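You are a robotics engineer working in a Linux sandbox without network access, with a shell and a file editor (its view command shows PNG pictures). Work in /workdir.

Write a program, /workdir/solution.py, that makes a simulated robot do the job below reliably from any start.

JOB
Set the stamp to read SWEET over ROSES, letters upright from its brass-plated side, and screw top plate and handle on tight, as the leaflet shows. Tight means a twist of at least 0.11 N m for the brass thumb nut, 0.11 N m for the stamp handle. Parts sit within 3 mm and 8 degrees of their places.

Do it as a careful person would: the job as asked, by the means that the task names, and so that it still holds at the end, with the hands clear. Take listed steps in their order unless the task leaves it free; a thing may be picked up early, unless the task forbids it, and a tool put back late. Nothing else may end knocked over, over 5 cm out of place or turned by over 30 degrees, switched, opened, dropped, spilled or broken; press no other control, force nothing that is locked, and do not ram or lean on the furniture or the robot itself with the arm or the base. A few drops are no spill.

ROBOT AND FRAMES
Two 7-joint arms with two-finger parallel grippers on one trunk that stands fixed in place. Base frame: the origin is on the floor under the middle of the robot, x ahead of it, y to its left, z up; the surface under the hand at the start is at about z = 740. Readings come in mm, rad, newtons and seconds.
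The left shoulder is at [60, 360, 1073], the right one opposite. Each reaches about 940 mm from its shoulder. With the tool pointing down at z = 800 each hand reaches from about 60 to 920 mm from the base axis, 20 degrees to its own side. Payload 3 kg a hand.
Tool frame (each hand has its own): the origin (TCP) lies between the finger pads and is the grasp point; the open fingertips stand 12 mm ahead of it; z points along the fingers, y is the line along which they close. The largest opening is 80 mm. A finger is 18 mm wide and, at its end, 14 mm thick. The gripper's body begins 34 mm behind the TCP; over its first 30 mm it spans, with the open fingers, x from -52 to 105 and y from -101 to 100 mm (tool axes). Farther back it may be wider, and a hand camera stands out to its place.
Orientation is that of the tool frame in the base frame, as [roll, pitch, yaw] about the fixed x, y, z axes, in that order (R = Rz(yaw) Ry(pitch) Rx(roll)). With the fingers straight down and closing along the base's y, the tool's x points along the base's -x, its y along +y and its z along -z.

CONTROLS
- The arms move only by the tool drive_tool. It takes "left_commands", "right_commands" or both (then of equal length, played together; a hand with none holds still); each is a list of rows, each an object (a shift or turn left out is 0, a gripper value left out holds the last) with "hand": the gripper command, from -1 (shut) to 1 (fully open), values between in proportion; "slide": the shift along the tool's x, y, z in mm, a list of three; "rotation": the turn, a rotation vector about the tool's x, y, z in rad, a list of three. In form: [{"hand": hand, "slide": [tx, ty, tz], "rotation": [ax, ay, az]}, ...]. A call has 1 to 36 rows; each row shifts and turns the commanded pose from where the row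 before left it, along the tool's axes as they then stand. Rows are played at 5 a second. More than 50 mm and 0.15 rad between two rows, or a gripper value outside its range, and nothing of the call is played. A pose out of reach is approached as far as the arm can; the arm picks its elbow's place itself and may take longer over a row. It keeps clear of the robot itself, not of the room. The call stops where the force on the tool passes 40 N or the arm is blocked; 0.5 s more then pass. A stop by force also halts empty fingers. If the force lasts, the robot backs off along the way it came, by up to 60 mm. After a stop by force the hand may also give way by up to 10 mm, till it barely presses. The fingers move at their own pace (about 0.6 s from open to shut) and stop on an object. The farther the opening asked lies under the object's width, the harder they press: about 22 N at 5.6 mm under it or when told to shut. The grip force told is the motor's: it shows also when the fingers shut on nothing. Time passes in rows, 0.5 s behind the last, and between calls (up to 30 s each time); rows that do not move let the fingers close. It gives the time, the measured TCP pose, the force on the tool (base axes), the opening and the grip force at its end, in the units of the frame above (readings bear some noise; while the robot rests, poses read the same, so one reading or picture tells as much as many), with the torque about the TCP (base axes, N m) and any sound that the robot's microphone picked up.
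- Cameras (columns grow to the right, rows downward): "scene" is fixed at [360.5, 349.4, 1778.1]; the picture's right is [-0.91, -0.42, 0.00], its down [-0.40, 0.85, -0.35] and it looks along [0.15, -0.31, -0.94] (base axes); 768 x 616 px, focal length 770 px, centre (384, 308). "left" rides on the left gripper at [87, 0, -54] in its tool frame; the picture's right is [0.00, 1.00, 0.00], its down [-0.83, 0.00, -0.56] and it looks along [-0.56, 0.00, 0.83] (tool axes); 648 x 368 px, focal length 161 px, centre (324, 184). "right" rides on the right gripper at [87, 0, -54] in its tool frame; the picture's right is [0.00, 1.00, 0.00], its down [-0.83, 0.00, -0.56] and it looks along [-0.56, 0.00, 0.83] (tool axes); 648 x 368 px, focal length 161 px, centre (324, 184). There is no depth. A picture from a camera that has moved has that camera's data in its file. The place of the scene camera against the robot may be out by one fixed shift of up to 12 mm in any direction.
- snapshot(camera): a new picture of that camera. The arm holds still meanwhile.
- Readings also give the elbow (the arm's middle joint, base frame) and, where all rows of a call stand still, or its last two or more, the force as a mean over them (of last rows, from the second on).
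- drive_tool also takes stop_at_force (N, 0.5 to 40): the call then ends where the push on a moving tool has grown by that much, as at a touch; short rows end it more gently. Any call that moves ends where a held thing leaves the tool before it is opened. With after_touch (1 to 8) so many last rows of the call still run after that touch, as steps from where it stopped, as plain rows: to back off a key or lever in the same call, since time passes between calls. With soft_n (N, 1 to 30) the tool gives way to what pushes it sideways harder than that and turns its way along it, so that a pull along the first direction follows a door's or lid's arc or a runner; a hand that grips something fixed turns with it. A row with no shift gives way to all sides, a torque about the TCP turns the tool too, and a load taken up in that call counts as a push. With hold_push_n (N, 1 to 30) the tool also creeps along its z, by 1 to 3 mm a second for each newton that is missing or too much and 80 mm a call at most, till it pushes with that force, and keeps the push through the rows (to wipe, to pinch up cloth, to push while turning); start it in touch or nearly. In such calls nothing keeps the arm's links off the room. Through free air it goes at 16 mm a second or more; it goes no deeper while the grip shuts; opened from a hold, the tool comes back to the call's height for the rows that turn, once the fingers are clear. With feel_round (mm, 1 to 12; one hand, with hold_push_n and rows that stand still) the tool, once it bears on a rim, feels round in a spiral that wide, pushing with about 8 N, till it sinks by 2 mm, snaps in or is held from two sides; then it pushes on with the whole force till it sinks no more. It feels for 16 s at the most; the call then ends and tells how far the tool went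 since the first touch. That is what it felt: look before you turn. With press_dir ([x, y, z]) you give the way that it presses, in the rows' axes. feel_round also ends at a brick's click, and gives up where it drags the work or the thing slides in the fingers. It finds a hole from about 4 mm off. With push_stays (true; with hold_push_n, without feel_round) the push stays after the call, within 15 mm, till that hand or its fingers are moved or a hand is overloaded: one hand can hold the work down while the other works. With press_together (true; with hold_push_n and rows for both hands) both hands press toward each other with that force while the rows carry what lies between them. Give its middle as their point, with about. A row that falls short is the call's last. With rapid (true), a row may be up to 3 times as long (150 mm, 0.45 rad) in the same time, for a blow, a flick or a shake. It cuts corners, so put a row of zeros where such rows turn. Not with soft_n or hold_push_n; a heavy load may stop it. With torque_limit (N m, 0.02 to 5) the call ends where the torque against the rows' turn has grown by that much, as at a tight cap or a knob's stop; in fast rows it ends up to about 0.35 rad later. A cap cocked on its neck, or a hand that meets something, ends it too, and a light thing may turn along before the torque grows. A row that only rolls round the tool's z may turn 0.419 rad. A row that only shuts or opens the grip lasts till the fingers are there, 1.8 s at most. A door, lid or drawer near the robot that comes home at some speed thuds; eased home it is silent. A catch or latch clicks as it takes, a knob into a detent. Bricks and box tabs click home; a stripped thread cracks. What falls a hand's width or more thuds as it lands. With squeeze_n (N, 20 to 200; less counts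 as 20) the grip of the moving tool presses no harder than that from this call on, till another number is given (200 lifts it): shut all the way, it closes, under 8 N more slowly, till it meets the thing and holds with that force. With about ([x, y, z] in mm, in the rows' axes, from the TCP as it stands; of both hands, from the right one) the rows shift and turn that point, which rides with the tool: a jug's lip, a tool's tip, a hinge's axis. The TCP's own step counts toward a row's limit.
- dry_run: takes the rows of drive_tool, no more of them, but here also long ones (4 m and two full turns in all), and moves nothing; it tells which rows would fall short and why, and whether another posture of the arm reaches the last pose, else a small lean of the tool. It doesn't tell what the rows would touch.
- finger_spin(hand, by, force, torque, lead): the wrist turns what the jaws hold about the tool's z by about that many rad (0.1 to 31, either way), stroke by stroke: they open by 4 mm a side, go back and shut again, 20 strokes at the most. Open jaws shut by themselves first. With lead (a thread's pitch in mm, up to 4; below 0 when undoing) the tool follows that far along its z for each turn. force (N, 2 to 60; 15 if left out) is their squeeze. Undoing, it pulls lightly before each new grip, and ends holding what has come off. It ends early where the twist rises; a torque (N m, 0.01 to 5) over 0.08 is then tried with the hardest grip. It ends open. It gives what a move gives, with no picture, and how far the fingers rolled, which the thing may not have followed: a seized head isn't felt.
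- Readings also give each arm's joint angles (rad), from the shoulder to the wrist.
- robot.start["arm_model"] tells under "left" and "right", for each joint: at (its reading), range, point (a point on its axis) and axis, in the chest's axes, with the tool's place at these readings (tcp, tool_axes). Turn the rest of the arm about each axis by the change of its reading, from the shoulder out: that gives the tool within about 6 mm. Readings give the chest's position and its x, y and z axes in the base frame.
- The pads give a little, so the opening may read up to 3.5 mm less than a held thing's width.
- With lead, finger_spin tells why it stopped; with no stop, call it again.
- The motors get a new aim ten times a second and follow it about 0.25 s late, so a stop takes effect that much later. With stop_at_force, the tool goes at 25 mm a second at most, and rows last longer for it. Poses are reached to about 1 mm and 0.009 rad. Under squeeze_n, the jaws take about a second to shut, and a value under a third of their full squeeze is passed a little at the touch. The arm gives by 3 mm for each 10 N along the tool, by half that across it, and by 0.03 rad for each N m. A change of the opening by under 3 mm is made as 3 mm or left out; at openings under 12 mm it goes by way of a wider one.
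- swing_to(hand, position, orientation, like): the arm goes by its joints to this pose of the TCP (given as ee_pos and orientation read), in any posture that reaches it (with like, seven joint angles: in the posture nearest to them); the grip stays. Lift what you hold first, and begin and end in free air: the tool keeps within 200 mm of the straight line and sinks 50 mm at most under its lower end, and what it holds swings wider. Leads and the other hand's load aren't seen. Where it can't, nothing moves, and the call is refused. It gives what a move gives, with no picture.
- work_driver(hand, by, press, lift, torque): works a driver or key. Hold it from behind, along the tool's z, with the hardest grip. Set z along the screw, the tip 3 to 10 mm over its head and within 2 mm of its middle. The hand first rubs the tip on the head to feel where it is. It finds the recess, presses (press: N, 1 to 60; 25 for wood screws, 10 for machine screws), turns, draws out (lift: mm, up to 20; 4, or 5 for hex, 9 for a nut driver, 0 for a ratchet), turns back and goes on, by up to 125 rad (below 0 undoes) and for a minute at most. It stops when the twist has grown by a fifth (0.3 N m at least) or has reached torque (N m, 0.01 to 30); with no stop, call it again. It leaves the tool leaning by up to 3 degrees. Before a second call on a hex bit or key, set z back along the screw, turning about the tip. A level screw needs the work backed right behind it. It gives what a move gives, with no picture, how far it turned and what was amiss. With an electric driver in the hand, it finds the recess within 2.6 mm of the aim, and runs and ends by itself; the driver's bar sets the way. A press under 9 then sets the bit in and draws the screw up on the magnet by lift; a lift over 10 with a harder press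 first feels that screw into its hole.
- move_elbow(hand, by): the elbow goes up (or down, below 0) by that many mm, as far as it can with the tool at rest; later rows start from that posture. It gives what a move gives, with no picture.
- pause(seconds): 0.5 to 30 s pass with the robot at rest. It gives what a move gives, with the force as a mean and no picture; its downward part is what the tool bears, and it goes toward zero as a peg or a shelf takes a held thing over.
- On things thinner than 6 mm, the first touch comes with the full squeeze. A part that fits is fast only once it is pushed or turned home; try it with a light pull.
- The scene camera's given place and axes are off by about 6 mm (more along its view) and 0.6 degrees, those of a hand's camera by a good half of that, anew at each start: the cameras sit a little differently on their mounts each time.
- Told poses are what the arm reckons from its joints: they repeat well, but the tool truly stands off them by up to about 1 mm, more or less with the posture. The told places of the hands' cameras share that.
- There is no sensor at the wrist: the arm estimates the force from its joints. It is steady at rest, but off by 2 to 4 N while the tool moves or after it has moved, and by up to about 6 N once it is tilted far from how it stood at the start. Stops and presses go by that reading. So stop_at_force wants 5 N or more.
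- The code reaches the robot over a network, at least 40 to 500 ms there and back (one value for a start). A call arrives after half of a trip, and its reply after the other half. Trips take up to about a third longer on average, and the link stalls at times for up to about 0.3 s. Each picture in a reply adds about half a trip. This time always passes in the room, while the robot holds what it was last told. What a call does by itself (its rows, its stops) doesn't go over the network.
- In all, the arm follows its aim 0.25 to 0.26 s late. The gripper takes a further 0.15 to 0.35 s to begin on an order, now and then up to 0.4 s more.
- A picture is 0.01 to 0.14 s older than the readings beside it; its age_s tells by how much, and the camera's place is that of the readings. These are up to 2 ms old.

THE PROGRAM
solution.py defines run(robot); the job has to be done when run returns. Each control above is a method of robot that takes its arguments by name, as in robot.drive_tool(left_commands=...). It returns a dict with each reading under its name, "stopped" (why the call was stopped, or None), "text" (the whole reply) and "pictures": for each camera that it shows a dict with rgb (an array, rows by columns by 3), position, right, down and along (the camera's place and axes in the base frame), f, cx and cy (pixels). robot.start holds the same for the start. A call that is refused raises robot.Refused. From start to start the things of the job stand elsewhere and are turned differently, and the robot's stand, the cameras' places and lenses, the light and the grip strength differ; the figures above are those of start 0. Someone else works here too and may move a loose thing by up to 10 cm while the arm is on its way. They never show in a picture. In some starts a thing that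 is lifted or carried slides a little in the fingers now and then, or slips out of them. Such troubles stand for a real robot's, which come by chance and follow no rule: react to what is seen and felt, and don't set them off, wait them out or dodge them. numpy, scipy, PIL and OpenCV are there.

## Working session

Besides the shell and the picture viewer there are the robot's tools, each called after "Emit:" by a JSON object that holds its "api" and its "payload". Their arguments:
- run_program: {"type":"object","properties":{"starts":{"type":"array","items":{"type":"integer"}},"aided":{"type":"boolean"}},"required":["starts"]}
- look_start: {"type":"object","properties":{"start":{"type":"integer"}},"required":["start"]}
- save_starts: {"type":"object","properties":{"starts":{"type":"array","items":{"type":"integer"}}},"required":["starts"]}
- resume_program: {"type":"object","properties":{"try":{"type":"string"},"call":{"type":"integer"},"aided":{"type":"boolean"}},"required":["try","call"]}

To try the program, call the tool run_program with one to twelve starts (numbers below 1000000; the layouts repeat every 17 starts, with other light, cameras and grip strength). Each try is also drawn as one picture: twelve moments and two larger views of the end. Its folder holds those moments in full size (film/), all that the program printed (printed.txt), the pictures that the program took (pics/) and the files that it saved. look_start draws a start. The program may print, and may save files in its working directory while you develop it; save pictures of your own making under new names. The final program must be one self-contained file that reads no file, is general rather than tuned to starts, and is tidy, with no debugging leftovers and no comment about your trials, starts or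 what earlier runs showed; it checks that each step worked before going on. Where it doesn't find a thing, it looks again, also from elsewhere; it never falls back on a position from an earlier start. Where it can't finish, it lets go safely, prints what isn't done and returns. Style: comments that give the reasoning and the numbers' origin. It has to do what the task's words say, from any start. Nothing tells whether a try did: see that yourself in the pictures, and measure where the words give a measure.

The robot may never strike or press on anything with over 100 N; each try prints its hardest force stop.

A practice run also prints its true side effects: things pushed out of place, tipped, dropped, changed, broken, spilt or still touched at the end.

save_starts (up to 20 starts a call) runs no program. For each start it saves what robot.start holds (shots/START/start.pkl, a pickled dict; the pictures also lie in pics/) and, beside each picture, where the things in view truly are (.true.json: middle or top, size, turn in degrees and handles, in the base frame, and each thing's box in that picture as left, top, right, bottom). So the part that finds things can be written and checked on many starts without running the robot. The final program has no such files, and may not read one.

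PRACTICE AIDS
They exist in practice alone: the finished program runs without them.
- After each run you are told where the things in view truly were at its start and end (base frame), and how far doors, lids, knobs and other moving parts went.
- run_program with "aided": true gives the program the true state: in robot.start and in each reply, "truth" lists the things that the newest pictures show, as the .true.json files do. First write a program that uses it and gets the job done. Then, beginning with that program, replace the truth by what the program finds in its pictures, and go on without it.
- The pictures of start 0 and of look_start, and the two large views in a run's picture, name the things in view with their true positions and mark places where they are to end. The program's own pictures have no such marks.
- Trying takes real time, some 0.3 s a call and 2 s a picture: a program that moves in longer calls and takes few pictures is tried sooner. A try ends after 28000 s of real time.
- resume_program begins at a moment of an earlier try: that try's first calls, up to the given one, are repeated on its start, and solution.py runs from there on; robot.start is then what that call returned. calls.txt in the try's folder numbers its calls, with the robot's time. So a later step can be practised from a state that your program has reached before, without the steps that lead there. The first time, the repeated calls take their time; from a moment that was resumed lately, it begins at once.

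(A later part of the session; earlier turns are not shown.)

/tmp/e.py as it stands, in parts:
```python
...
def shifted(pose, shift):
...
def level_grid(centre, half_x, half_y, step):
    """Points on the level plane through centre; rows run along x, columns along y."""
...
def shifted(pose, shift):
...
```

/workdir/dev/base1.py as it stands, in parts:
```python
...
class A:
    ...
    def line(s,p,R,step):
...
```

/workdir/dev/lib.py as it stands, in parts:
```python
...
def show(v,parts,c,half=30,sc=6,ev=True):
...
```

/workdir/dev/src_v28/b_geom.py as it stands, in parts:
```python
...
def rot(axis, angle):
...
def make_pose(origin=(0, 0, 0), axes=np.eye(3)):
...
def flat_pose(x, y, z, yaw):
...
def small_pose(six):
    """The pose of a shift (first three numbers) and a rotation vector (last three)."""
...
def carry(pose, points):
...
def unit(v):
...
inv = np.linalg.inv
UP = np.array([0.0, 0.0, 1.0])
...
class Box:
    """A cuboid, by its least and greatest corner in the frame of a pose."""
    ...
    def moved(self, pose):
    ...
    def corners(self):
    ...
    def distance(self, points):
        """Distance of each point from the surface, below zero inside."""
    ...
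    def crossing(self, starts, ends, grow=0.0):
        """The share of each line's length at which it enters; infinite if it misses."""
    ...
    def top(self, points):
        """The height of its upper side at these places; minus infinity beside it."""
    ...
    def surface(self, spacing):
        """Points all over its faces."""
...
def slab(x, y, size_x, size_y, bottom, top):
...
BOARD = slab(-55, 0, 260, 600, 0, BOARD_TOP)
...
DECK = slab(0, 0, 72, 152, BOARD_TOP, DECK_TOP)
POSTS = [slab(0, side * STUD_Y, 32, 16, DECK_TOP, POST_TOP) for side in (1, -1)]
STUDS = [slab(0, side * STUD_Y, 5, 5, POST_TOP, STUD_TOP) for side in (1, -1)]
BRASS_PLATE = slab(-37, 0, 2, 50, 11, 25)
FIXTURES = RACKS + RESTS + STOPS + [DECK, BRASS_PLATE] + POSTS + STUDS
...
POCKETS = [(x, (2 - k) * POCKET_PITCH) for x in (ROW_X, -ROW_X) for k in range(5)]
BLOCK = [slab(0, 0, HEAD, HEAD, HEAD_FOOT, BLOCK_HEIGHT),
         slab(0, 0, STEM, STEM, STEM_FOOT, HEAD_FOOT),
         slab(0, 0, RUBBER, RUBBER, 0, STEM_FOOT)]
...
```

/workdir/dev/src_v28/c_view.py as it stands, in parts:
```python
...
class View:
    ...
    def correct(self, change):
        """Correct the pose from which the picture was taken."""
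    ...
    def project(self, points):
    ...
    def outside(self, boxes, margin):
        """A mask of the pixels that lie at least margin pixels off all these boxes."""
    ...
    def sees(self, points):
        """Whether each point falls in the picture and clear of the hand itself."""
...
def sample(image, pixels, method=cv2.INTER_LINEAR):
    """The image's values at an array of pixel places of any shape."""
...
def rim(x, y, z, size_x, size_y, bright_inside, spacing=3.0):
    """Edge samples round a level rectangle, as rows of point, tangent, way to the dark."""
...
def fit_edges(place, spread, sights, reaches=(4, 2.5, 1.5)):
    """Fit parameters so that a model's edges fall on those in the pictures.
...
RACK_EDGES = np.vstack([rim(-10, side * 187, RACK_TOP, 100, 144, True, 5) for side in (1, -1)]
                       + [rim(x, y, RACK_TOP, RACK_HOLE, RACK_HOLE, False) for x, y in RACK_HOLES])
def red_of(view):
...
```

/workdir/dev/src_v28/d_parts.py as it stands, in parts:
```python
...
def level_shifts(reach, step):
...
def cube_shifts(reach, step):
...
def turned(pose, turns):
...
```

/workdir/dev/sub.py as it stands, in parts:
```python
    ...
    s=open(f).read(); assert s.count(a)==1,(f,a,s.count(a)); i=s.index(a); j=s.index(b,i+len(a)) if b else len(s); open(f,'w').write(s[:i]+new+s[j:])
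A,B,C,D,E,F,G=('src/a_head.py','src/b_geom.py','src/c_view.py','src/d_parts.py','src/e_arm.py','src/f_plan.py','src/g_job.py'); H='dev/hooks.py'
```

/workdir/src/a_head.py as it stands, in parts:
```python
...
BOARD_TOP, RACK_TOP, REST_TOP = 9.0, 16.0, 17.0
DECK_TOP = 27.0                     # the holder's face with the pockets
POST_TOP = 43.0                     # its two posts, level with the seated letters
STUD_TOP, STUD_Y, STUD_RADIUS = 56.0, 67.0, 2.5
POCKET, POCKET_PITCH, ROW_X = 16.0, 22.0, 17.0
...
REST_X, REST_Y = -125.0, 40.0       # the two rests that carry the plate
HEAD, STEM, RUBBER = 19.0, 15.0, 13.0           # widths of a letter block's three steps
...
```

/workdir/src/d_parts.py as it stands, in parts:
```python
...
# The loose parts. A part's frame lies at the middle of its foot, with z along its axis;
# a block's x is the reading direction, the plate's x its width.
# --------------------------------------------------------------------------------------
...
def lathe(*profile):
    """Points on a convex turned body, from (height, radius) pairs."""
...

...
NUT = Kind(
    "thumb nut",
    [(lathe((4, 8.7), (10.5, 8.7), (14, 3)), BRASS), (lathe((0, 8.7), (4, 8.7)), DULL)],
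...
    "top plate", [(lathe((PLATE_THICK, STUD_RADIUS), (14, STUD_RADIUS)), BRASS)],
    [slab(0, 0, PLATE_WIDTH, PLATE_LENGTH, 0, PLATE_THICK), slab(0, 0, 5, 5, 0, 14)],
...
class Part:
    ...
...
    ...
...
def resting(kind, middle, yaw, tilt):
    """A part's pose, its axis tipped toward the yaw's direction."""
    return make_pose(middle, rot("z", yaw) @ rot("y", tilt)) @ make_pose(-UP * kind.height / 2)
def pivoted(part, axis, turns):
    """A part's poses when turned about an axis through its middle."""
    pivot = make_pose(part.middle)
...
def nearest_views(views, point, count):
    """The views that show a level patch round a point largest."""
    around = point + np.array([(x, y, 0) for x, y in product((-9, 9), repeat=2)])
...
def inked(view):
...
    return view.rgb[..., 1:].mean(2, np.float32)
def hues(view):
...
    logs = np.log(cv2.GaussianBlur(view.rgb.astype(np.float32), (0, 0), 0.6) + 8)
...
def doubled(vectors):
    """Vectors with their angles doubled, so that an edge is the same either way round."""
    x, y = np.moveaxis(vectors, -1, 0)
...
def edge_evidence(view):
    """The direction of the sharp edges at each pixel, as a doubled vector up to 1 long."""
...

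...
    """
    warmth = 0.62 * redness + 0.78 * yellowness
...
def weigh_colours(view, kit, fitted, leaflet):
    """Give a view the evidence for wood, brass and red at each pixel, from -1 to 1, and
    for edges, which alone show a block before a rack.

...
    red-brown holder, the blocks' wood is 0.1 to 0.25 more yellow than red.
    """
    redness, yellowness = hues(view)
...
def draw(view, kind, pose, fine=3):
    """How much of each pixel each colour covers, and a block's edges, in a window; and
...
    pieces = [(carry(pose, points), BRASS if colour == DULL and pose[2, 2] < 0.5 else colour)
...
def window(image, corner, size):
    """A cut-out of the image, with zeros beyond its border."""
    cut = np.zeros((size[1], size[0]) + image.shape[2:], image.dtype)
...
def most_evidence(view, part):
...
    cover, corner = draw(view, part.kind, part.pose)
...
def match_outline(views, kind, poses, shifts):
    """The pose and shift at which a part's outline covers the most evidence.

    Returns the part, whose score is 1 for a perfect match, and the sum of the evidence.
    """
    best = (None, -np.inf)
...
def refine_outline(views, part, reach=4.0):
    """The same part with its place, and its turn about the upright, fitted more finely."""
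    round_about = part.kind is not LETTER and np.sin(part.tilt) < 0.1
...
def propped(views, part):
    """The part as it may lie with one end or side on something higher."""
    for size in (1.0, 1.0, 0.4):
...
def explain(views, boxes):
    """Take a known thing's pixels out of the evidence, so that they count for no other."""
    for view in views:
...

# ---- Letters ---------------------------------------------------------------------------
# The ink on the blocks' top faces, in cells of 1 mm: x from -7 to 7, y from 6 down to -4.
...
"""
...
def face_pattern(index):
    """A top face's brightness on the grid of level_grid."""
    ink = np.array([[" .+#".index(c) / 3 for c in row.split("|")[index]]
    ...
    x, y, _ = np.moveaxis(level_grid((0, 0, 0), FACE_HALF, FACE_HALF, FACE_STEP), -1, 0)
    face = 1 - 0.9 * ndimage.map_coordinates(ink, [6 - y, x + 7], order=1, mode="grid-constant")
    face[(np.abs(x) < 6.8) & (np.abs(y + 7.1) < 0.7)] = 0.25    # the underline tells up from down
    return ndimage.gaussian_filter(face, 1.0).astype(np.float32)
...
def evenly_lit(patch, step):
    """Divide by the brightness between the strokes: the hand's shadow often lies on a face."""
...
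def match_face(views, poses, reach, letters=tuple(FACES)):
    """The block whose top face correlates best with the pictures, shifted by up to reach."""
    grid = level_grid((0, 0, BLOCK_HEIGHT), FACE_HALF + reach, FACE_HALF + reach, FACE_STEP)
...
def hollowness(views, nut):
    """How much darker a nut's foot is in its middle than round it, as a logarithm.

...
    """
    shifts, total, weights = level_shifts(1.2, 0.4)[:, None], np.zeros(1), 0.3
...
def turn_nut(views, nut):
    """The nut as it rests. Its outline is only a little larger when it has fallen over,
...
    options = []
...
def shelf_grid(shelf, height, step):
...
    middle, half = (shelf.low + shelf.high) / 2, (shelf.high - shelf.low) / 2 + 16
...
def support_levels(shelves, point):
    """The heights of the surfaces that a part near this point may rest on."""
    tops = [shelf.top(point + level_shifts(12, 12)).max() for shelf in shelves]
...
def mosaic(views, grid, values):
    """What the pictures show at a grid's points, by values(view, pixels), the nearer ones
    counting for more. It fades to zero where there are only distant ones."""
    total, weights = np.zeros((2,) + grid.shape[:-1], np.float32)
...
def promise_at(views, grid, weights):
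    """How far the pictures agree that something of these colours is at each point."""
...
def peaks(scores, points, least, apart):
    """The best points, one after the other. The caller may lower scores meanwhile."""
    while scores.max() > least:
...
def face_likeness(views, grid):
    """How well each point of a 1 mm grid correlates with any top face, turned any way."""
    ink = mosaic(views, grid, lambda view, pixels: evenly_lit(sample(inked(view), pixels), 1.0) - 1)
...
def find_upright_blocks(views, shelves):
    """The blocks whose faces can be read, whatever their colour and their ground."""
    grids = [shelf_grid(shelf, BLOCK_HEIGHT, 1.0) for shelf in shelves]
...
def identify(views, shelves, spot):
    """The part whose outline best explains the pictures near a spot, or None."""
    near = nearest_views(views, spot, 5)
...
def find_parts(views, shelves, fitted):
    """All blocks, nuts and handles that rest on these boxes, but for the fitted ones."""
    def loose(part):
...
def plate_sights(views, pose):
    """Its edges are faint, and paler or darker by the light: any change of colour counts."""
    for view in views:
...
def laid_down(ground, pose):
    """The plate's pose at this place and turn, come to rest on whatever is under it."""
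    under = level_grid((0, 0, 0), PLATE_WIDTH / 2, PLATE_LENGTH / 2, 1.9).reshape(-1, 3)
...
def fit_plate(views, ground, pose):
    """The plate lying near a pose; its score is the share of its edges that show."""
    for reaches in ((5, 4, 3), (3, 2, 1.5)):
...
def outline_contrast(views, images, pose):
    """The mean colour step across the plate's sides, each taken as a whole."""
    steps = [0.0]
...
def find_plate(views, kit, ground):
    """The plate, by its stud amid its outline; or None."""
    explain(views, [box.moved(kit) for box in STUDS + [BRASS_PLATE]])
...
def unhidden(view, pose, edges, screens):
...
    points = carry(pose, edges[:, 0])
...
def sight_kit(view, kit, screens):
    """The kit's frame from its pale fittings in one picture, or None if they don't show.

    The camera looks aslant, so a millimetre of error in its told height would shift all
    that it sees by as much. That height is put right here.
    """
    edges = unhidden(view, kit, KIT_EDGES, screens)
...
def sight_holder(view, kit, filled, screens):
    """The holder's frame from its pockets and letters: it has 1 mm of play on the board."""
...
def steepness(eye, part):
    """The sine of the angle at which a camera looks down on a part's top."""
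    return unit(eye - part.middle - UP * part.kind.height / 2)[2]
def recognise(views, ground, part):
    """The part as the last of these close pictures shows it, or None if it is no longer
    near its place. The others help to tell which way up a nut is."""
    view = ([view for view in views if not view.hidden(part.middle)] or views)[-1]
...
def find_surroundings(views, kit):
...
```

```bash
cd /workdir && cat > /tmp/d_new.py <<'EOF'


# --------------------------------------------------------------------------------------
# The loose parts. A part's frame lies at the middle of its foot, with z along its axis;
# a block's x is the reading direction, the plate's x its width.
# --------------------------------------------------------------------------------------
WOOD, BRASS, RED, DULL = range(4)       # a nut's foot is dull: it mirrors the ground


def lathe(*profile):
    """Points on a convex turned body, from (height, radius) pairs."""
    return np.array([(r * np.cos(a), r * np.sin(a), z) for z, r in profile for a in circle(18)])


@dataclass(eq=False)
class Kind:
    name: str
    pieces: list            # convex pieces, each as (points, colour)
    boxes: list             # for keeping clear of it
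    height: float
    width: float            # where the fingers take it
    waist: float            # the height of that place
    grip_depth: float       # how far the fingertips reach down from its top when it stands
    rests: list             # how it can lie on a level surface: (tilt, height of its middle)


LETTER = Kind(
    "block", [(box.corners(), colour) for box, colour in zip(BLOCK, (WOOD, WOOD, RED))], BLOCK,
    height=BLOCK_HEIGHT, width=HEAD, waist=23.0, grip_depth=7.5,
    rests=[(0, 16), (np.pi / 2, 9.5), (np.pi, 16)])
NUT = Kind(
    "thumb nut",
    [(lathe((4, 8.7), (10.5, 8.7), (14, 3)), BRASS), (lathe((0, 8.7), (4, 8.7)), DULL)],
    [slab(0, 0, 17, 17, 0, 14)],
    height=14.0, width=18.0, waist=6.0, grip_depth=11.8,
    rests=[(0, 7), (np.pi / 2, 9), (np.pi, 7)])
HANDLE = Kind(
    "handle",
    [(lathe((0, 9), (3, 9), (9, 6)), RED),
     (lathe((9, 6), (14, 7), (24, 14), (35, 14), (42, 5)), RED)],
    [slab(0, 0, 17, 17, 0, 18), slab(0, 0, 26, 26, 18, 42)],
    height=42.0, width=28.0, waist=29.5, grip_depth=21.0,
    rests=[(0, 21), (np.pi / 2, 14), (1.38, 13), (np.pi, 21)])
PLATE = Kind(       # it is clear: only its stud has a colour
    "top plate", [(lathe((PLATE_THICK, STUD_RADIUS), (14, STUD_RADIUS)), BRASS)],
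    [slab(0, 0, PLATE_WIDTH, PLATE_LENGTH, 0, PLATE_THICK), slab(0, 0, 5, 5, 0, 14)],
    height=14.0, width=PLATE_WIDTH, waist=3.0, grip_depth=17.0, rests=[(0, 7)])


@dataclass(eq=False)
class Part:
    kind: Kind
    pose: np.ndarray
    score: float = 0.0      # how well it matches the pictures
    letter: str = None

    @property
    def middle(self):
        return carry(self.pose, UP * self.kind.height / 2)

    @property
    def tilt(self):
        return np.arccos(np.clip(self.pose[2, 2], -1, 1))

    @property
    def lying(self):
        return np.sin(self.tilt) > 0.5

    @property
    def heading(self):
        """The direction toward which its axis is tipped."""
        return np.arctan2(self.pose[1, 2], self.pose[0, 2])

    @property
    def bottom(self):
        """The height of its lowest point."""
        if self.kind is PLATE:
            return self.boxes()[0].corners()[:, 2].min()
        return min(carry(self.pose, points)[:, 2].min() for points, _ in self.kind.pieces)

    def boxes(self):
        return [box.moved(self.pose) for box in self.kind.boxes]

    def opaque_boxes(self):
        return self.boxes()[1:] if self.kind is PLATE else self.boxes()


def resting(kind, middle, yaw, tilt):
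    """A part's pose, its axis tipped toward the yaw's direction."""
    return make_pose(middle, rot("z", yaw) @ rot("y", tilt)) @ make_pose(-UP * kind.height / 2)


def pivoted(part, axis, turns):
    """A part's poses when turned about an axis through its middle."""
    pivot = make_pose(part.middle)
    return [pivot @ small_pose(np.r_[0, 0, 0, axis * turn]) @ inv(pivot) @ part.pose
            for turn in turns]


def nearest_views(views, point, count):
    """The views that show a level patch round a point largest."""
    around = point + np.array([(x, y, 0) for x, y in product((-9, 9), repeat=2)])
    showing = [view for view in views if view.sees(around).all() and not view.hidden(point)]
    showing.sort(key=lambda view: (point - view.eye)[2] / norm(view.eye - point) ** 3)
    return showing[:count]


# ---- Outlines, by colour ---------------------------------------------------------------
BOX_SIDES = np.array([(0, 1, 3, 2), (4, 5, 7, 6), (0, 1, 5, 4),     # by a Box's corners
                      (2, 3, 7, 6), (0, 2, 6, 4), (1, 3, 7, 5)])
EDGE_WEIGHT = 3.0       # an edge is a line, and is to count about as much as a face
RUBBER_WEIGHT = 3       # the rubber is small, but it alone tells a block's ends apart


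def square(size):
    return np.ones((size, size), np.uint8)


def inked(view):
    """Brightness without the red channel, which is the first to be overexposed."""
    return view.rgb[..., 1:].mean(2, np.float32)


def hues(view):
    """Redness and yellowness, as logarithms of ratios: these hardly change in a shadow."""
    logs = np.log(cv2.GaussianBlur(view.rgb.astype(np.float32), (0, 0), 0.6) + 8)
    return logs[..., 0] - logs[..., 1], logs[..., 1] - logs[..., 2]


def doubled(vectors):
    """Vectors with their angles doubled, so that an edge is the same either way round."""
    x, y = np.moveaxis(vectors, -1, 0)
    return np.stack([x * x - y * y, 2 * x * y], -1) / np.maximum(np.hypot(x, y), 1e-6)[..., None]


def edge_evidence(view):
    """The direction of the sharp edges at each pixel, as a doubled vector up to 1 long."""
    down, across = np.gradient(np.log(cv2.GaussianBlur(inked(view), (0, 0), 0.6) + 12))
    strongest = cv2.dilate(np.hypot(down, across), square(3)) + 0.05    # grain reaches 0.02
    return doubled(np.dstack([down, -across])) / strongest[..., None]


def warmth_over_ground(view, redness, yellowness):
    """Above zero where a pixel is warmer in colour than the ground round it.

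    In this mix the green mat and the grey board are alike, and every part lies 0.2 or more
    above them. The ground is what is left when all that is under 70 px wide is taken away.
    """
    warmth = 0.62 * redness + 0.78 * yellowness
    ground = cv2.resize(warmth, None, fx=0.125, fy=0.125, interpolation=cv2.INTER_AREA)
    ground = cv2.morphologyEx(ground, cv2.MORPH_OPEN, square(9))
    warmth = warmth - cv2.resize(cv2.blur(ground, (3, 3)), warmth.shape[::-1])
    warmth += 0.25 * ((view.rgb[..., 0] > 248) & (warmth > 0.05))   # overexposure pales the wood
    # The true outline lies about halfway up a blurred edge.
    return warmth - np.clip(0.45 * cv2.dilate(warmth, square(5)), 0.14, 0.33)


def weigh_colours(view, kit, fitted, leaflet):
    """Give a view the evidence for wood, brass and red at each pixel, from -1 to 1, and
    for edges, which alone show a block before a rack.

    Before the pale fittings only the brass's and the red's own hues tell; before the
    red-brown holder, the blocks' wood is 0.1 to 0.25 more yellow than red.
    """
    redness, yellowness = hues(view)
    warm, red, deep_red, brass = (np.clip(over / 0.1, -1, 1) for over in (
        warmth_over_ground(view, redness, yellowness),
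        redness - 0.52, redness - 0.72, yellowness - 0.8))      # midway between the materials
    before_ground = [np.minimum(warm, np.minimum(-red, 0.6 - 0.4 * brass)),
                     np.minimum(warm, np.minimum(-deep_red, 0.55 + 0.45 * brass)),
                     np.minimum(warm, 0.3 + 0.7 * red)]
    before_fixtures = [np.minimum(0, -deep_red), np.minimum(brass, -red), deep_red]
    holder_boxes = [box.moved(kit) for box in [DECK] + POSTS]
    holder = ndimage.binary_erosion(view.outside(holder_boxes, 0) == 0, iterations=2)
    holder &= view.free * view.outside(fitted, 2) > 0
    if holder.any():
        paler = (yellowness - redness)[holder]
        paler -= np.percentile(paler, 40)
        before_fixtures[WOOD][holder] = np.clip((paler - 0.11) / 0.06, -1, 1)
    plain = view.outside([box.moved(kit) for box in FIXTURES] + fitted, 2)[..., None] > 0
    colours = np.where(plain, np.dstack(before_ground), np.dstack(before_fixtures))
    colours[..., BRASS] = ndimage.grey_closing(colours[..., BRASS], 7)      # fill in its gleam
    # Above its white margin, the leaflet has pictures of the very parts.
    pictured = [Box(box.low + 25 * UP, box.high, box.pose) for box in leaflet[:1]]
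    usable = view.free * view.outside(pictured, 2)
    view.evidence = np.dstack([colours, edge_evidence(view)]) * usable[..., None]
    view.screens = holder_boxes + fitted


def draw_box_edges(layer, view, corners, outline, thickness):
    """Draw the edges of those sides of a box that face the camera, as doubled vectors."""
    cv2.fillConvexPoly(layer, cv2.convexHull(outline), (0, 0), shift=4)
    middles = corners[BOX_SIDES].mean(1)
    facing = BOX_SIDES[((middles - corners.mean(0)) * (view.eye - middles)).sum(1) > 0]
    starts, ends = outline[facing.ravel()], outline[np.roll(facing, 1, 1).ravel()]
    for start, end, way in zip(starts.tolist(), ends.tolist(), doubled(unit(1.0 * ends - starts))):
        cv2.line(layer, start, end, (EDGE_WEIGHT * way).tolist(), thickness, shift=4)


def draw(view, kind, pose, fine=3):
    """How much of each pixel each colour covers, and a block's edges, in a window; and
    the window's corner. The pieces are drawn enlarged, from far to near."""
    pieces = [(carry(pose, points), BRASS if colour == DULL and pose[2, 2] < 0.5 else colour)
              for points, colour in kind.pieces]
    pieces.sort(key=lambda piece: -norm(piece[0].mean(0) - view.eye))
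    outlines = [np.clip(view.project(points), -100, 750) for points, _ in pieces]
    corner = np.floor(np.vstack(outlines).min(0)).astype(int) - 2
    size = np.ceil(np.vstack(outlines).max(0)).astype(int) - corner + 3
    colours, edges = (np.zeros((*size[::-1] * fine, depth), np.float32) for depth in (3, 2))
    paints = np.eye(4, 3) * (1, 1, RUBBER_WEIGHT if kind is LETTER else 1)
    for outline, (points, colour) in zip(outlines, pieces):
        outline = np.round(((outline - corner + 0.5) * fine - 0.5) * 2 ** 4).astype(np.int32)
        cv2.fillConvexPoly(colours, cv2.convexHull(outline), paints[colour].tolist(), shift=4)
        if kind is LETTER:
            draw_box_edges(edges, view, points, outline, fine)
    layers = [cv2.resize(layer, size, interpolation=cv2.INTER_AREA) for layer in (colours, edges)]
    return np.dstack(layers), corner


def window(image, corner, size):
    """A cut-out of the image, with zeros beyond its border."""
    cut = np.zeros((size[1], size[0]) + image.shape[2:], image.dtype)
    (left, top), (right, bottom) = np.clip([corner, corner + size], 0, image.shape[1::-1])
    if left < right and top < bottom:
        x, y = corner
        cut[top - y:bottom - y, left - x:right - x] = image[top:bottom, left:right]
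    return cut


def most_evidence(view, part):
    """What a perfect match would gather. Where colours tell nothing, little is expected,
    and real edges are blurred to about half their drawn strength."""
    cover, corner = draw(view, part.kind, part.pose)
    telling = np.where(window(view.evidence, corner, cover.shape[1::-1]) != 0, 1.0, 0.2)
    return 1 + (np.abs(cover) * telling * (1, 1, 1, 0.55, 0.55)).sum()


def match_outline(views, kind, poses, shifts):
    """The pose and shift at which a part's outline covers the most evidence.

    Returns the part, whose score is 1 for a perfect match, and the sum of the evidence.
    """
    best = (None, -np.inf)
    for pose in poses:
        middle, total = Part(kind, pose).middle, 0.0
        for view in views:
            cover, corner = draw(view, kind, pose)
            moves = view.project(middle + shifts) - view.project(middle)
            reach = int(min(np.abs(moves).max(), 80)) + 3
            patch = window(view.evidence, corner - reach, np.array(cover.shape[1::-1]) + 2 * reach)
            sums = sum(cv2.matchTemplate(patch[..., k], cover[..., k], cv2.TM_CCORR)
                       for k in np.flatnonzero(cover.any((0, 1))))
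            total += sample(sums, moves + reach, cv2.INTER_CUBIC)
        if total.max() > best[1]:
            best = (Part(kind, shifted(pose, shifts[total.argmax()])), total.max())
    part, total = best
    part.score = total / sum(most_evidence(view, part) for view in views)
    return part, total


def refine_outline(views, part, reach=4.0):
    """The same part with its place, and its turn about the upright, fitted more finely."""
    round_about = part.kind is not LETTER and np.sin(part.tilt) < 0.1
    for turn in (0.24, 0.08):
        poses = pivoted(part, UP, [0] if round_about else np.linspace(-turn, turn, 5))
        part, total = match_outline(views, part.kind, poses, level_shifts(reach, reach / 8))
        reach = 1.5
    return part, total


def propped(views, part):
    """The part as it may lie with one end or side on something higher."""
    for size in (1.0, 1.0, 0.4):
        along = part.pose[:3, 2]
        for axis in [unit(np.cross(along, UP)), UP] + [along] * (part.kind is LETTER):
            poses = pivoted(part, axis, size * np.linspace(-0.3, 0.3, 5))
            part, total = match_outline(views, part.kind, poses, cube_shifts(3 * size, size))
    return part, total


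def explain(views, boxes):
    """Take a known thing's pixels out of the evidence, so that they count for no other."""
    for view in views:
        view.evidence[view.outside(boxes, 1) == 0] = -0.01


@@LETTERS@@
FACE_STEP, FACE_HALF = 0.5, 9.0     # the grid on which faces are compared
LEGIBLE = 0.68          # a real face correlates by 0.7 or more, anything else by 0.65 at most


def face_pattern(index):
    """A top face's brightness on the grid of level_grid."""
    ink = np.array([[" .+#".index(c) / 3 for c in row.split("|")[index]]
                    for row in GLYPHS.strip("\n").split("\n")])
    x, y, _ = np.moveaxis(level_grid((0, 0, 0), FACE_HALF, FACE_HALF, FACE_STEP), -1, 0)
    face = 1 - 0.9 * ndimage.map_coordinates(ink, [6 - y, x + 7], order=1, mode="grid-constant")
    face[(np.abs(x) < 6.8) & (np.abs(y + 7.1) < 0.7)] = 0.25    # the underline: it tells up from down
    return ndimage.gaussian_filter(face, 1.0).astype(np.float32)


FACES = {letter: face_pattern(index) for index, letter in enumerate("SWETRO")}


def evenly_lit(patch, step):
    """Divide by the brightness between the strokes: the hand's shadow often lies on a face."""
    smooth = cv2.GaussianBlur(patch, (0, 0), 0.5 / step)
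    paper = cv2.morphologyEx(smooth, cv2.MORPH_CLOSE, square(2 * round(2 / step) + 1))
    return patch / np.maximum(paper, 8)     # no stroke is as wide as those 4 mm


def match_face(views, poses, reach, letters=tuple(FACES)):
    """The block whose top face correlates best with the pictures, shifted by up to reach."""
    grid = level_grid((0, 0, BLOCK_HEIGHT), FACE_HALF + reach, FACE_HALF + reach, FACE_STEP)
    images = [inked(view) for view in views]
    best = None
    for pose in poses:
        patches = [evenly_lit(sample(image, view.project(carry(pose, grid))), FACE_STEP)
                   for view, image in zip(views, images)]
        for letter in letters:
            score = np.mean([cv2.matchTemplate(patch, FACES[letter], cv2.TM_CCOEFF_NORMED)
                             for patch in patches], 0)
            if best is None or score.max() > best[0]:
                best = (score.max(), score, pose, letter)
    _, score, pose, letter = best
    fine = cv2.resize(score, None, fx=5, fy=5, interpolation=cv2.INTER_CUBIC)
    peak = np.array(np.unravel_index(fine.argmax(), fine.shape)) - (len(fine) - 1) / 2
    return Part(LETTER, pose @ flat_pose(*(peak * FACE_STEP / 5), 0, 0), float(fine.max()), letter)


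def read_block(views, foot, reach):
    """An upright block near a point, turned any way, with its letter."""
    part = match_face(views, turned(make_pose(foot), circle(15)), reach)
    return match_face(views, turned(part.pose, np.linspace(-0.12, 0.12, 9)), 1.5)


# ---- Which way up a nut is -------------------------------------------------------------
def hollowness(views, nut):
    """How much darker a nut's foot is in its middle than round it, as a logarithm.

    Near views that face the foot count for more; with none, the result is zero.
    """
    shifts, total, weights = level_shifts(1.2, 0.4)[:, None], np.zeros(1), 0.3

    def brightness(view, radius):
        ring = shifts + carry(nut.pose, lathe((0, radius)))
        return np.log(sample(view.rgb, view.project(ring))[..., :2].mean(2) + 4)

    for view in views:
        way = nut.pose[:3, 3] - view.eye
        weight = max(0.0, unit(way) @ nut.pose[:3, 2] - 0.25) * 170 ** 2 / (way @ way)
        darker = np.percentile(brightness(view, 5.8), 20, axis=1) - brightness(view, 0)[:, 0]
        total, weights = total + weight * darker, weights + weight
    return total.max() / weights


def turn_nut(views, nut):
    """The nut as it rests. Its outline is only a little larger when it has fallen over,
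    but then its threaded hollow mostly shows as a dark spot."""
    options = []
    for tilt, height in NUT.rests:
        on_its_side = np.sin(tilt) > 0.1
        if len(views) > 1 or not on_its_side:       # one view can't tell a lying one
            for yaw in circle(15) if on_its_side else [0.0]:
                pose = resting(NUT, (*nut.middle[:2], nut.bottom + height), yaw, tilt)
                options.append(match_outline(views, NUT, [pose], level_shifts(4, 0.5)))
    (standing, total), *others = options
    signs = [hollowness(views, other) + 2 * (more / max(total, 1.0) - 1) for other, more in others]
    # This measure is 0.1 at most for a standing nut and about 0.3 or more for a fallen one.
    return others[np.argmax(signs)][0] if max(signs) > 0.22 else standing


# ---- Searching -------------------------------------------------------------------------
# The colours that must show near a spot for a kind to be worth trying, with their weights.
SIGNS = {LETTER: (1, 0, RUBBER_WEIGHT), NUT: (0, 1, 0), HANDLE: (0, 0, 1)}


def shelf_grid(shelf, height, step):
    """Points at a height over a box's top, and half a block's length beyond its edges."""
    middle, half = (shelf.low + shelf.high) / 2, (shelf.high - shelf.low) / 2 + 16
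    return carry(shelf.pose, level_grid((*middle[:2], shelf.high[2] + height), *half[:2], step))


def support_levels(shelves, point):
    """The heights of the surfaces that a part near this point may rest on."""
    tops = [shelf.top(point + level_shifts(12, 12)).max() for shelf in shelves]
    return np.unique(np.round([top for top in tops if top > 0], 1))


def mosaic(views, grid, values):
    """What the pictures show at a grid's points, by values(view, pixels), the nearer ones
    counting for more. It fades to zero where there are only distant ones."""
    total, weights = np.zeros((2,) + grid.shape[:-1], np.float32)
    for view in views:
        weight = view.sees(grid) * (200 / norm(grid - view.eye, axis=-1)) ** 3
        total += weight * values(view, view.project(grid))
        weights += weight
    return total / (weights + 0.15)


def promise_at(views, grid, weights):
    """How far the pictures agree that something of these colours is at each point."""
    def strongest(view, pixels):
        return sample((view.evidence[..., :3] * np.float32(weights)).max(2), pixels)

    return mosaic(views, grid, strongest)


def peaks(scores, points, least, apart):
    """The best points, one after the other. The caller may lower scores meanwhile."""
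    while scores.max() > least:
        index = np.unravel_index(scores.argmax(), scores.shape)
        scores[norm((points - points[index])[..., :2], axis=-1) < apart] = -1
        yield points[index]


def face_likeness(views, grid):
    """How well each point of a 1 mm grid correlates with any top face, turned any way."""
    ink = mosaic(views, grid, lambda view, pixels: evenly_lit(sample(inked(view), pixels), 1.0) - 1)
    radii = norm(level_grid((0, 0, 0), FACE_HALF, FACE_HALF, 1.0), axis=-1)
    disc, best = np.float32(radii < HEAD / 2 - 0.2), np.zeros_like(ink)
    for face, degrees in product(FACES.values(), range(0, 360, 15)):
        pattern = ndimage.rotate(face, degrees, reshape=False, order=1, mode="nearest")[::2, ::2]
        pattern = (pattern - pattern[disc > 0].mean()) * disc
        best = np.maximum(best, cv2.filter2D(ink, -1, pattern / norm(pattern)))
    spread = cv2.filter2D(ink ** 2, -1, disc) - cv2.filter2D(ink, -1, disc) ** 2 / disc.sum()
    return best / np.sqrt(np.maximum(spread, 0) + 0.3)      # grain alone is to count for little


def find_upright_blocks(views, shelves):
    """The blocks whose faces can be read, whatever their colour and their ground."""
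    grids = [shelf_grid(shelf, BLOCK_HEIGHT, 1.0) for shelf in shelves]
    scores = np.concatenate([face_likeness(views, grid).ravel() for grid in grids])
    blocks = []
    for spot in peaks(scores, np.vstack([grid.reshape(-1, 3) for grid in grids]), LEGIBLE, 12):
        near = nearest_views(views, spot, 3)
        readings = [read_block(near, (*spot[:2], level), 4)
                    for level in support_levels(shelves, spot) if len(near) > 1]
        block = max(readings, key=lambda block: block.score, default=None)
        if block and block.score > LEGIBLE:
            blocks.append(block)
    return blocks


def rough_matches(views, shelves, spot):
    """The best match near a spot for each kind, each way to rest and each surface."""
    shifts = level_shifts(18, 1.2)
    shares = np.mean([sample(view.evidence[..., :3], view.project(spot + shifts)) > 0.5
                      for view in views], (0, 1))
    for kind, weights in SIGNS.items():
        if shares @ weights > 0.013:        # a patch of some 4 mm square
            rests = kind.rests[:1] if kind is NUT else kind.rests       # see turn_nut
            for (tilt, height), level in product(rests, support_levels(shelves, spot)):
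                span = 2 * np.pi if np.sin(tilt) > 0.1 else np.pi / 2 if kind is LETTER else 0.1
                poses = [resting(kind, (*spot[:2], level + height), yaw, tilt)
                         for yaw in np.arange(0, span, 0.3)]
                yield match_outline(views[:3], kind, poses, shifts)


def identify(views, shelves, spot):
    """The part whose outline best explains the pictures near a spot, or None."""
    near = nearest_views(views, spot, 5)
    if len(near) < 2:
        return None
    options = sorted(rough_matches(near, shelves, spot), key=second, reverse=True)[:3]
    part, total = max((refine_outline(near, part) for part, _ in options),
                      key=second, default=(None, 0))
    if part is None or part.score < 0.15:
        return None
    if part.kind is not NUT and part.lying:
        leaning, more = propped(near, part)
        part = leaning if more > 1.1 * total else part      # more freedom always gains a little
    if part.score < 0.33:       # shadows and the fittings' corners stay under 0.25
        return None
    return turn_nut(nearest_views(views, spot, 8), part) if part.kind is NUT else part


def find_parts(views, shelves, fitted):
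    """All blocks, nuts and handles that rest on these boxes, but for the fitted ones."""
    def loose(part):
        return all(norm(part.middle - other.middle) > 8 for other in fitted)

    parts = list(filter(loose, find_upright_blocks(views, shelves)))
    for part in parts + [part for part in fitted if part.kind is not LETTER]:
        explain(views, part.opaque_boxes())
    grids = [shelf_grid(shelf, 8, 3.0) for shelf in shelves]
    maps = [promise_at(views, grid, (1, 1, RUBBER_WEIGHT)) for grid in grids]
    promise = np.concatenate([ndimage.gaussian_filter(one, 1.5).ravel() for one in maps])
    points = np.vstack([grid.reshape(-1, 3) for grid in grids])
    for spot in peaks(promise, points, 0.08, 15):
        part = identify(views, shelves, spot)
        if part and loose(part):
            parts.append(part)
            explain(views, part.boxes())
            promise[np.min([box.distance(points) for box in part.boxes()], 0) < 10] = -1
    return parts


# ---- The clear plate -------------------------------------------------------------------
PLATE_EDGES = rim(0, 0, PLATE_THICK, PLATE_WIDTH, PLATE_LENGTH, True)


def colour_logs(view):
    return np.log(cv2.GaussianBlur(view.rgb.astype(np.float32), (0, 0), 0.8) + 8)


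def plate_sights(views, pose):
    """Its edges are faint, and paler or darker by the light: any change of colour counts."""
    for view in views:
        yield view, colour_logs(view), 0.012, PLATE_EDGES[view.sees(carry(pose, PLATE_EDGES[:, 0]))]


def laid_down(ground, pose):
    """The plate's pose at this place and turn, come to rest on whatever is under it."""
    under = level_grid((0, 0, 0), PLATE_WIDTH / 2, PLATE_LENGTH / 2, 1.9).reshape(-1, 3)
    middle = Part(PLATE, pose).middle
    for _ in range(4):          # the more it tilts, the less ground it covers
        floor = ground.under(carry(pose, under))
        # It lies on that face of the ground's convex hull which is under its middle.
        faces = ConvexHull(np.vstack([floor, floor[0] - 99 * UP]) - middle).equations
        faces = faces[faces[:, 2] > 0.4]
        *normal, offset = faces[(faces[:, 3] / faces[:, 2]).argmax()]
        across = unit(np.cross(pose[:3, 1], normal))
        middle = middle + UP * (PLATE.height / 2 - offset) / normal[2]
        axes = np.c_[across, np.cross(normal, across), normal]
        pose = make_pose(middle, axes) @ make_pose(-UP * PLATE.height / 2)
    return pose


def fit_plate(views, ground, pose):
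    """The plate lying near a pose; its score is the share of its edges that show."""
    for reaches in ((5, 4, 3), (3, 2, 1.5)):
        pose = laid_down(ground, pose)
        x, share = fit_edges(lambda x: pose @ flat_pose(x[0], x[1], 0, x[2]), (3, 3, 0.06),
                             lambda placed: plate_sights(views, placed), reaches)
        pose = pose @ flat_pose(x[0], x[1], 0, x[2])
    return Part(PLATE, laid_down(ground, pose), share)


def outline_contrast(views, images, pose):
    """The mean colour step across the plate's sides, each taken as a whole."""
    steps = [0.0]
    for (view, image), out in product(zip(views, images), np.unique(PLATE_EDGES[:, 2], axis=0)):
        side = PLATE_EDGES[(PLATE_EDGES[:, 2] == out).all(1), 0]
        side = side[view.sees(carry(pose, side))]
        if len(side) > 8:
            inner, outer = (sample(image, view.project(carry(pose, side + k * out)))
                            for k in (-3, 3))
            steps.append(min(norm(np.median(inner - outer, 0)), 0.1))   # more is another thing's
    return np.mean(steps)


def plate_round(views, ground, spot):
    """The plate that has its stud near a spot, or None."""
    stud, _ = match_outline(views, PLATE, [make_pose(spot - 10 * UP)], cube_shifts(5, 1))
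    poses = [laid_down(ground, pose) for pose in turned(stud.pose, circle(3, 180))]
    poses = [pose for pose in poses if abs(Part(PLATE, pose).middle - stud.middle)[2] < 5]
    if not poses:
        return None
    images = [colour_logs(view) for view in views]
    pose = max(poses, key=lambda pose: outline_contrast(views, images, pose))
    plate = fit_plate(views, ground, pose)
    plate.score += 0.3 * stud.score     # the thin stud scores from -0.5 up, a mere glint under -0.8
    return plate if norm(plate.middle - stud.middle) < 6 and plate.score > 0.2 else None


def find_plate(views, kit, ground):
    """The plate, by its stud amid its outline; or None."""
    explain(views, [box.moved(kit) for box in STUDS + [BRASS_PLATE]])
    grids = carry(kit, [level_grid((-50, 0, z), 210, 200, 2.5) for z in range(10, 75, 4)])
    in_the_air = grids[..., 2] > ground.under(grids)[..., 2] + 5
    promise = np.where(in_the_air, promise_at(views, grids, (0.1, 1, 0.1)), -1)
    found = []
    for spot in islice(peaks(promise, grids, -0.2, 10), 6):
        near = nearest_views(views, spot, 5)
        if len(near) > 1:
            found.append(plate_round(near, ground, spot))
    return max(filter(None, found), key=lambda plate: plate.score, default=None)


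# ---- A close look ----------------------------------------------------------------------
STOP_EDGES = rim(0, 0, RACK_TOP, 86, 166, True, 2.5)        # round all four corner stops
KIT_EDGES = np.vstack([RACK_EDGES, STOP_EDGES[(np.abs(STOP_EDGES[:, 0, :2]) > (24, 64)).all(1)]]
                      + [rim(REST_X, side * REST_Y, REST_TOP, 36, 12, True) for side in (1, -1)])


def unhidden(view, pose, edges, screens):
    """Those of the posed edge samples that the picture shows."""
    points = carry(pose, edges[:, 0])
    short = points + 4 * unit(view.eye - points)        # so that no box hides its own edges
    hidden = np.any([box.crossing(view.eye, short, 1.0) < 1 for box in screens], 0)
    return edges[view.sees(points) & ~hidden]


def sight_kit(view, kit, screens):
    """The kit's frame from its pale fittings in one picture, or None if they don't show.

    The camera looks aslant, so a millimetre of error in its told height would shift all
    that it sees by as much. That height is put right here.
    """
    edges = unhidden(view, kit, KIT_EDGES, screens)
    edges = edges[norm(carry(kit, edges[:, 0]) - view.eye, axis=1) < 270]

    def fit(spread, reaches):
        return fit_edges(lambda x: kit @ flat_pose(*x), spread,
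                         lambda _: [(view, red_of(view), 4.0, edges)], reaches)

    x, share = fit((2, 2, 1.0, 0.01), (3, 2, 1.5))
    far, far_share = fit((6, 6, 1.0, 0.03), (8, 5, 3, 2, 1.5))      # the board slides easily
    if far_share > share + 0.1:
        x, share = far, far_share
    if share < 0.35:
        return None
    trust = 4.0 if share * len(edges) > 80 else 0.6     # few edges hardly tell height from place
    view.correct(make_pose(UP * np.clip(-x[2], -trust, trust)))
    return kit @ flat_pose(x[0], x[1], 0, x[3])


def sight_holder(view, kit, filled, screens):
    """The holder's frame from its pockets and letters: it has 1 mm of play on the board."""
    edges = np.vstack([rim(x, y, POST_TOP, HEAD, HEAD, True, 4) for x, y in POCKETS[:filled]]
                      + [rim(x, y, DECK_TOP, POCKET, POCKET, False) for x, y in POCKETS[filled:]])

    def place(x):
        return kit @ flat_pose(x[0], x[1], 0, x[2])

    def sights(pose):
        return [(view, red_of(view), 2.0, unhidden(view, pose, edges, screens))]

    return place(fit_edges(place, (0.7, 0.7, 0.005), sights, (2.5, 1.5))[0])


def steepness(eye, part):
    """The sine of the angle at which a camera looks down on a part's top."""
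    return unit(eye - part.middle - UP * part.kind.height / 2)[2]


def recognise(views, ground, part):
    """The part as the last of these close pictures shows it, or None if it is no longer
    near its place. The others help to tell which way up a nut is."""
    view = ([view for view in views if not view.hidden(part.middle)] or views)[-1]
    if part.kind is PLATE:
        plate = fit_plate([view], ground, part.pose)
        if plate.score > 0.6:
            return plate
        stud, _ = match_outline([view], PLATE, [part.pose], level_shifts(3, 0.5))
        return stud if stud.score > -0.3 else None      # in some lights only the stud shows
    if part.kind is LETTER:
        upright = part.tilt < 0.1
        block = read_block([view], (*part.middle[:2], part.bottom), 8)
        if block.score > (LEGIBLE if upright else 0.82):    # a lying block shows its letter too
            return block
        if upright and steepness(view.eye, part) > 0.6:     # its face would have shown
            return None
    found, _ = refine_outline([view], part, 8)
    found.letter = part.letter
    if part.kind is NUT:
        found = turn_nut(views, found)
        if found.tilt < 0.1:
            found, _ = refine_outline([view], found)
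    # Before the holder, only a nut's bright side shows; but then nothing else is like it.
    return found if found.score > (0.15 if part.kind is NUT else 0.3) else None


# ---- The surroundings ------------------------------------------------------------------
LEAFLET_WIDTH, LEAFLET_HEIGHT, LEAFLET_LEAN = 420.0, 310.0, 0.46        # on its card stand
MAP_STEP = 4.0


def covered_mat(views, kit, grid):
    """Which points of the table are seen, and which of them look green in hardly any picture."""
    board = carry(kit, level_grid((-55, 0, BOARD_TOP), 120, 290, 10))
    seen, green = np.zeros((2,) + grid.shape[:2])
    for view in views:
        redness, in_view = hues(view)[0], board[view.sees(board)]
        if len(in_view):        # the grey board tells the camera's colour cast
            grey = np.percentile(sample(redness, view.project(in_view)), 30)
            shown = view.sees(grid) & (norm(grid - view.eye, axis=-1) < 450)
            seen += shown
            green += shown & (sample(redness, view.project(grid)) < grey - 0.14)
    known = (seen > 1) & (BOARD.moved(kit).distance(grid + UP) > 6)
    return known, known & (green <= 0.2 * seen)


def find_leaflet(local, known, covered):
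    """The pose of the leaflet's foot on this grid in the kit's frame, or None. It is the
    edge, behind the board, with bare mat before it and none behind."""
    patch, matches = level_grid((0, 0, 0), 260, 260, MAP_STEP), []
    foot = Box((0, -LEAFLET_WIDTH / 2, -99), (100, LEAFLET_WIDTH / 2, 99))
    for yaw in np.radians(np.arange(-30, 31)):
        turned_patch = patch @ rot("z", yaw)
        gap = foot.distance(turned_patch)
        pattern = np.where(np.abs(gap) < 14, -np.sign(gap), 0) * (turned_patch[..., 0] < 80)
        score = cv2.filter2D(known * (2.0 * covered - 1), -1, pattern / np.abs(pattern).sum())
        score[local[..., 0] < BOARD.high[0]] = 0
        x, y, _ = local[np.unravel_index(score.argmax(), score.shape)]
        matches.append((score.max(), flat_pose(x, y, 0, yaw)))
    score, pose = max(matches, key=first)
    return pose if score > 0.5 else None


def find_surroundings(views, kit):
    """The leaflet, as a list of boxes, and points on whatever else lies on the mat."""
    local = level_grid((0, 0, 0), 420, 640, MAP_STEP)
    grid = carry(kit, local)
    known, covered = covered_mat(views, kit, grid)
    foot, half, leaflet = find_leaflet(local, known, covered), LEAFLET_WIDTH / 2, []
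    if foot is not None:
        leaning = foot @ make_pose(axes=rot("y", LEAFLET_LEAN))
        leaflet = [Box((-4, -half, 0), (150, half, LEAFLET_HEIGHT), kit @ leaning),
                   Box((0, -half, 0), (220, half, 2), kit @ foot)]
        covered &= Box((-8, -half - 8, -1), (400, half + 8, 1), foot).distance(local) > 0
    # What is left and wider than any part, such as a cloth, is taken for a heap.
    cores = ndimage.distance_transform_edt(covered) * MAP_STEP > 24
    heaps = ndimage.binary_dilation(cores, iterations=10, mask=covered)
    heights = np.minimum(10 + MAP_STEP * ndimage.distance_transform_edt(heaps), 55)
    return leaflet, (grid + heights[..., None] * UP)[heaps]
EOF
python3 - <<'E'
old=open('dev/src_v28/d_parts.py').read(); i=old.index('# ---- Letters'); j=old.index('FACE_STEP, FACE_HALF =')
new=open('/tmp/d_new.py').read().replace('@@LETTERS@@\n',old[i:j]).replace("# the underline: it tells up from down","# the underline tells up from down")
open('src/d_parts.py','w').write(new)
E
awk 'length>100 {print FILENAME": "FNR": "$0}' src/d*.py
```

```text
(no output)
```

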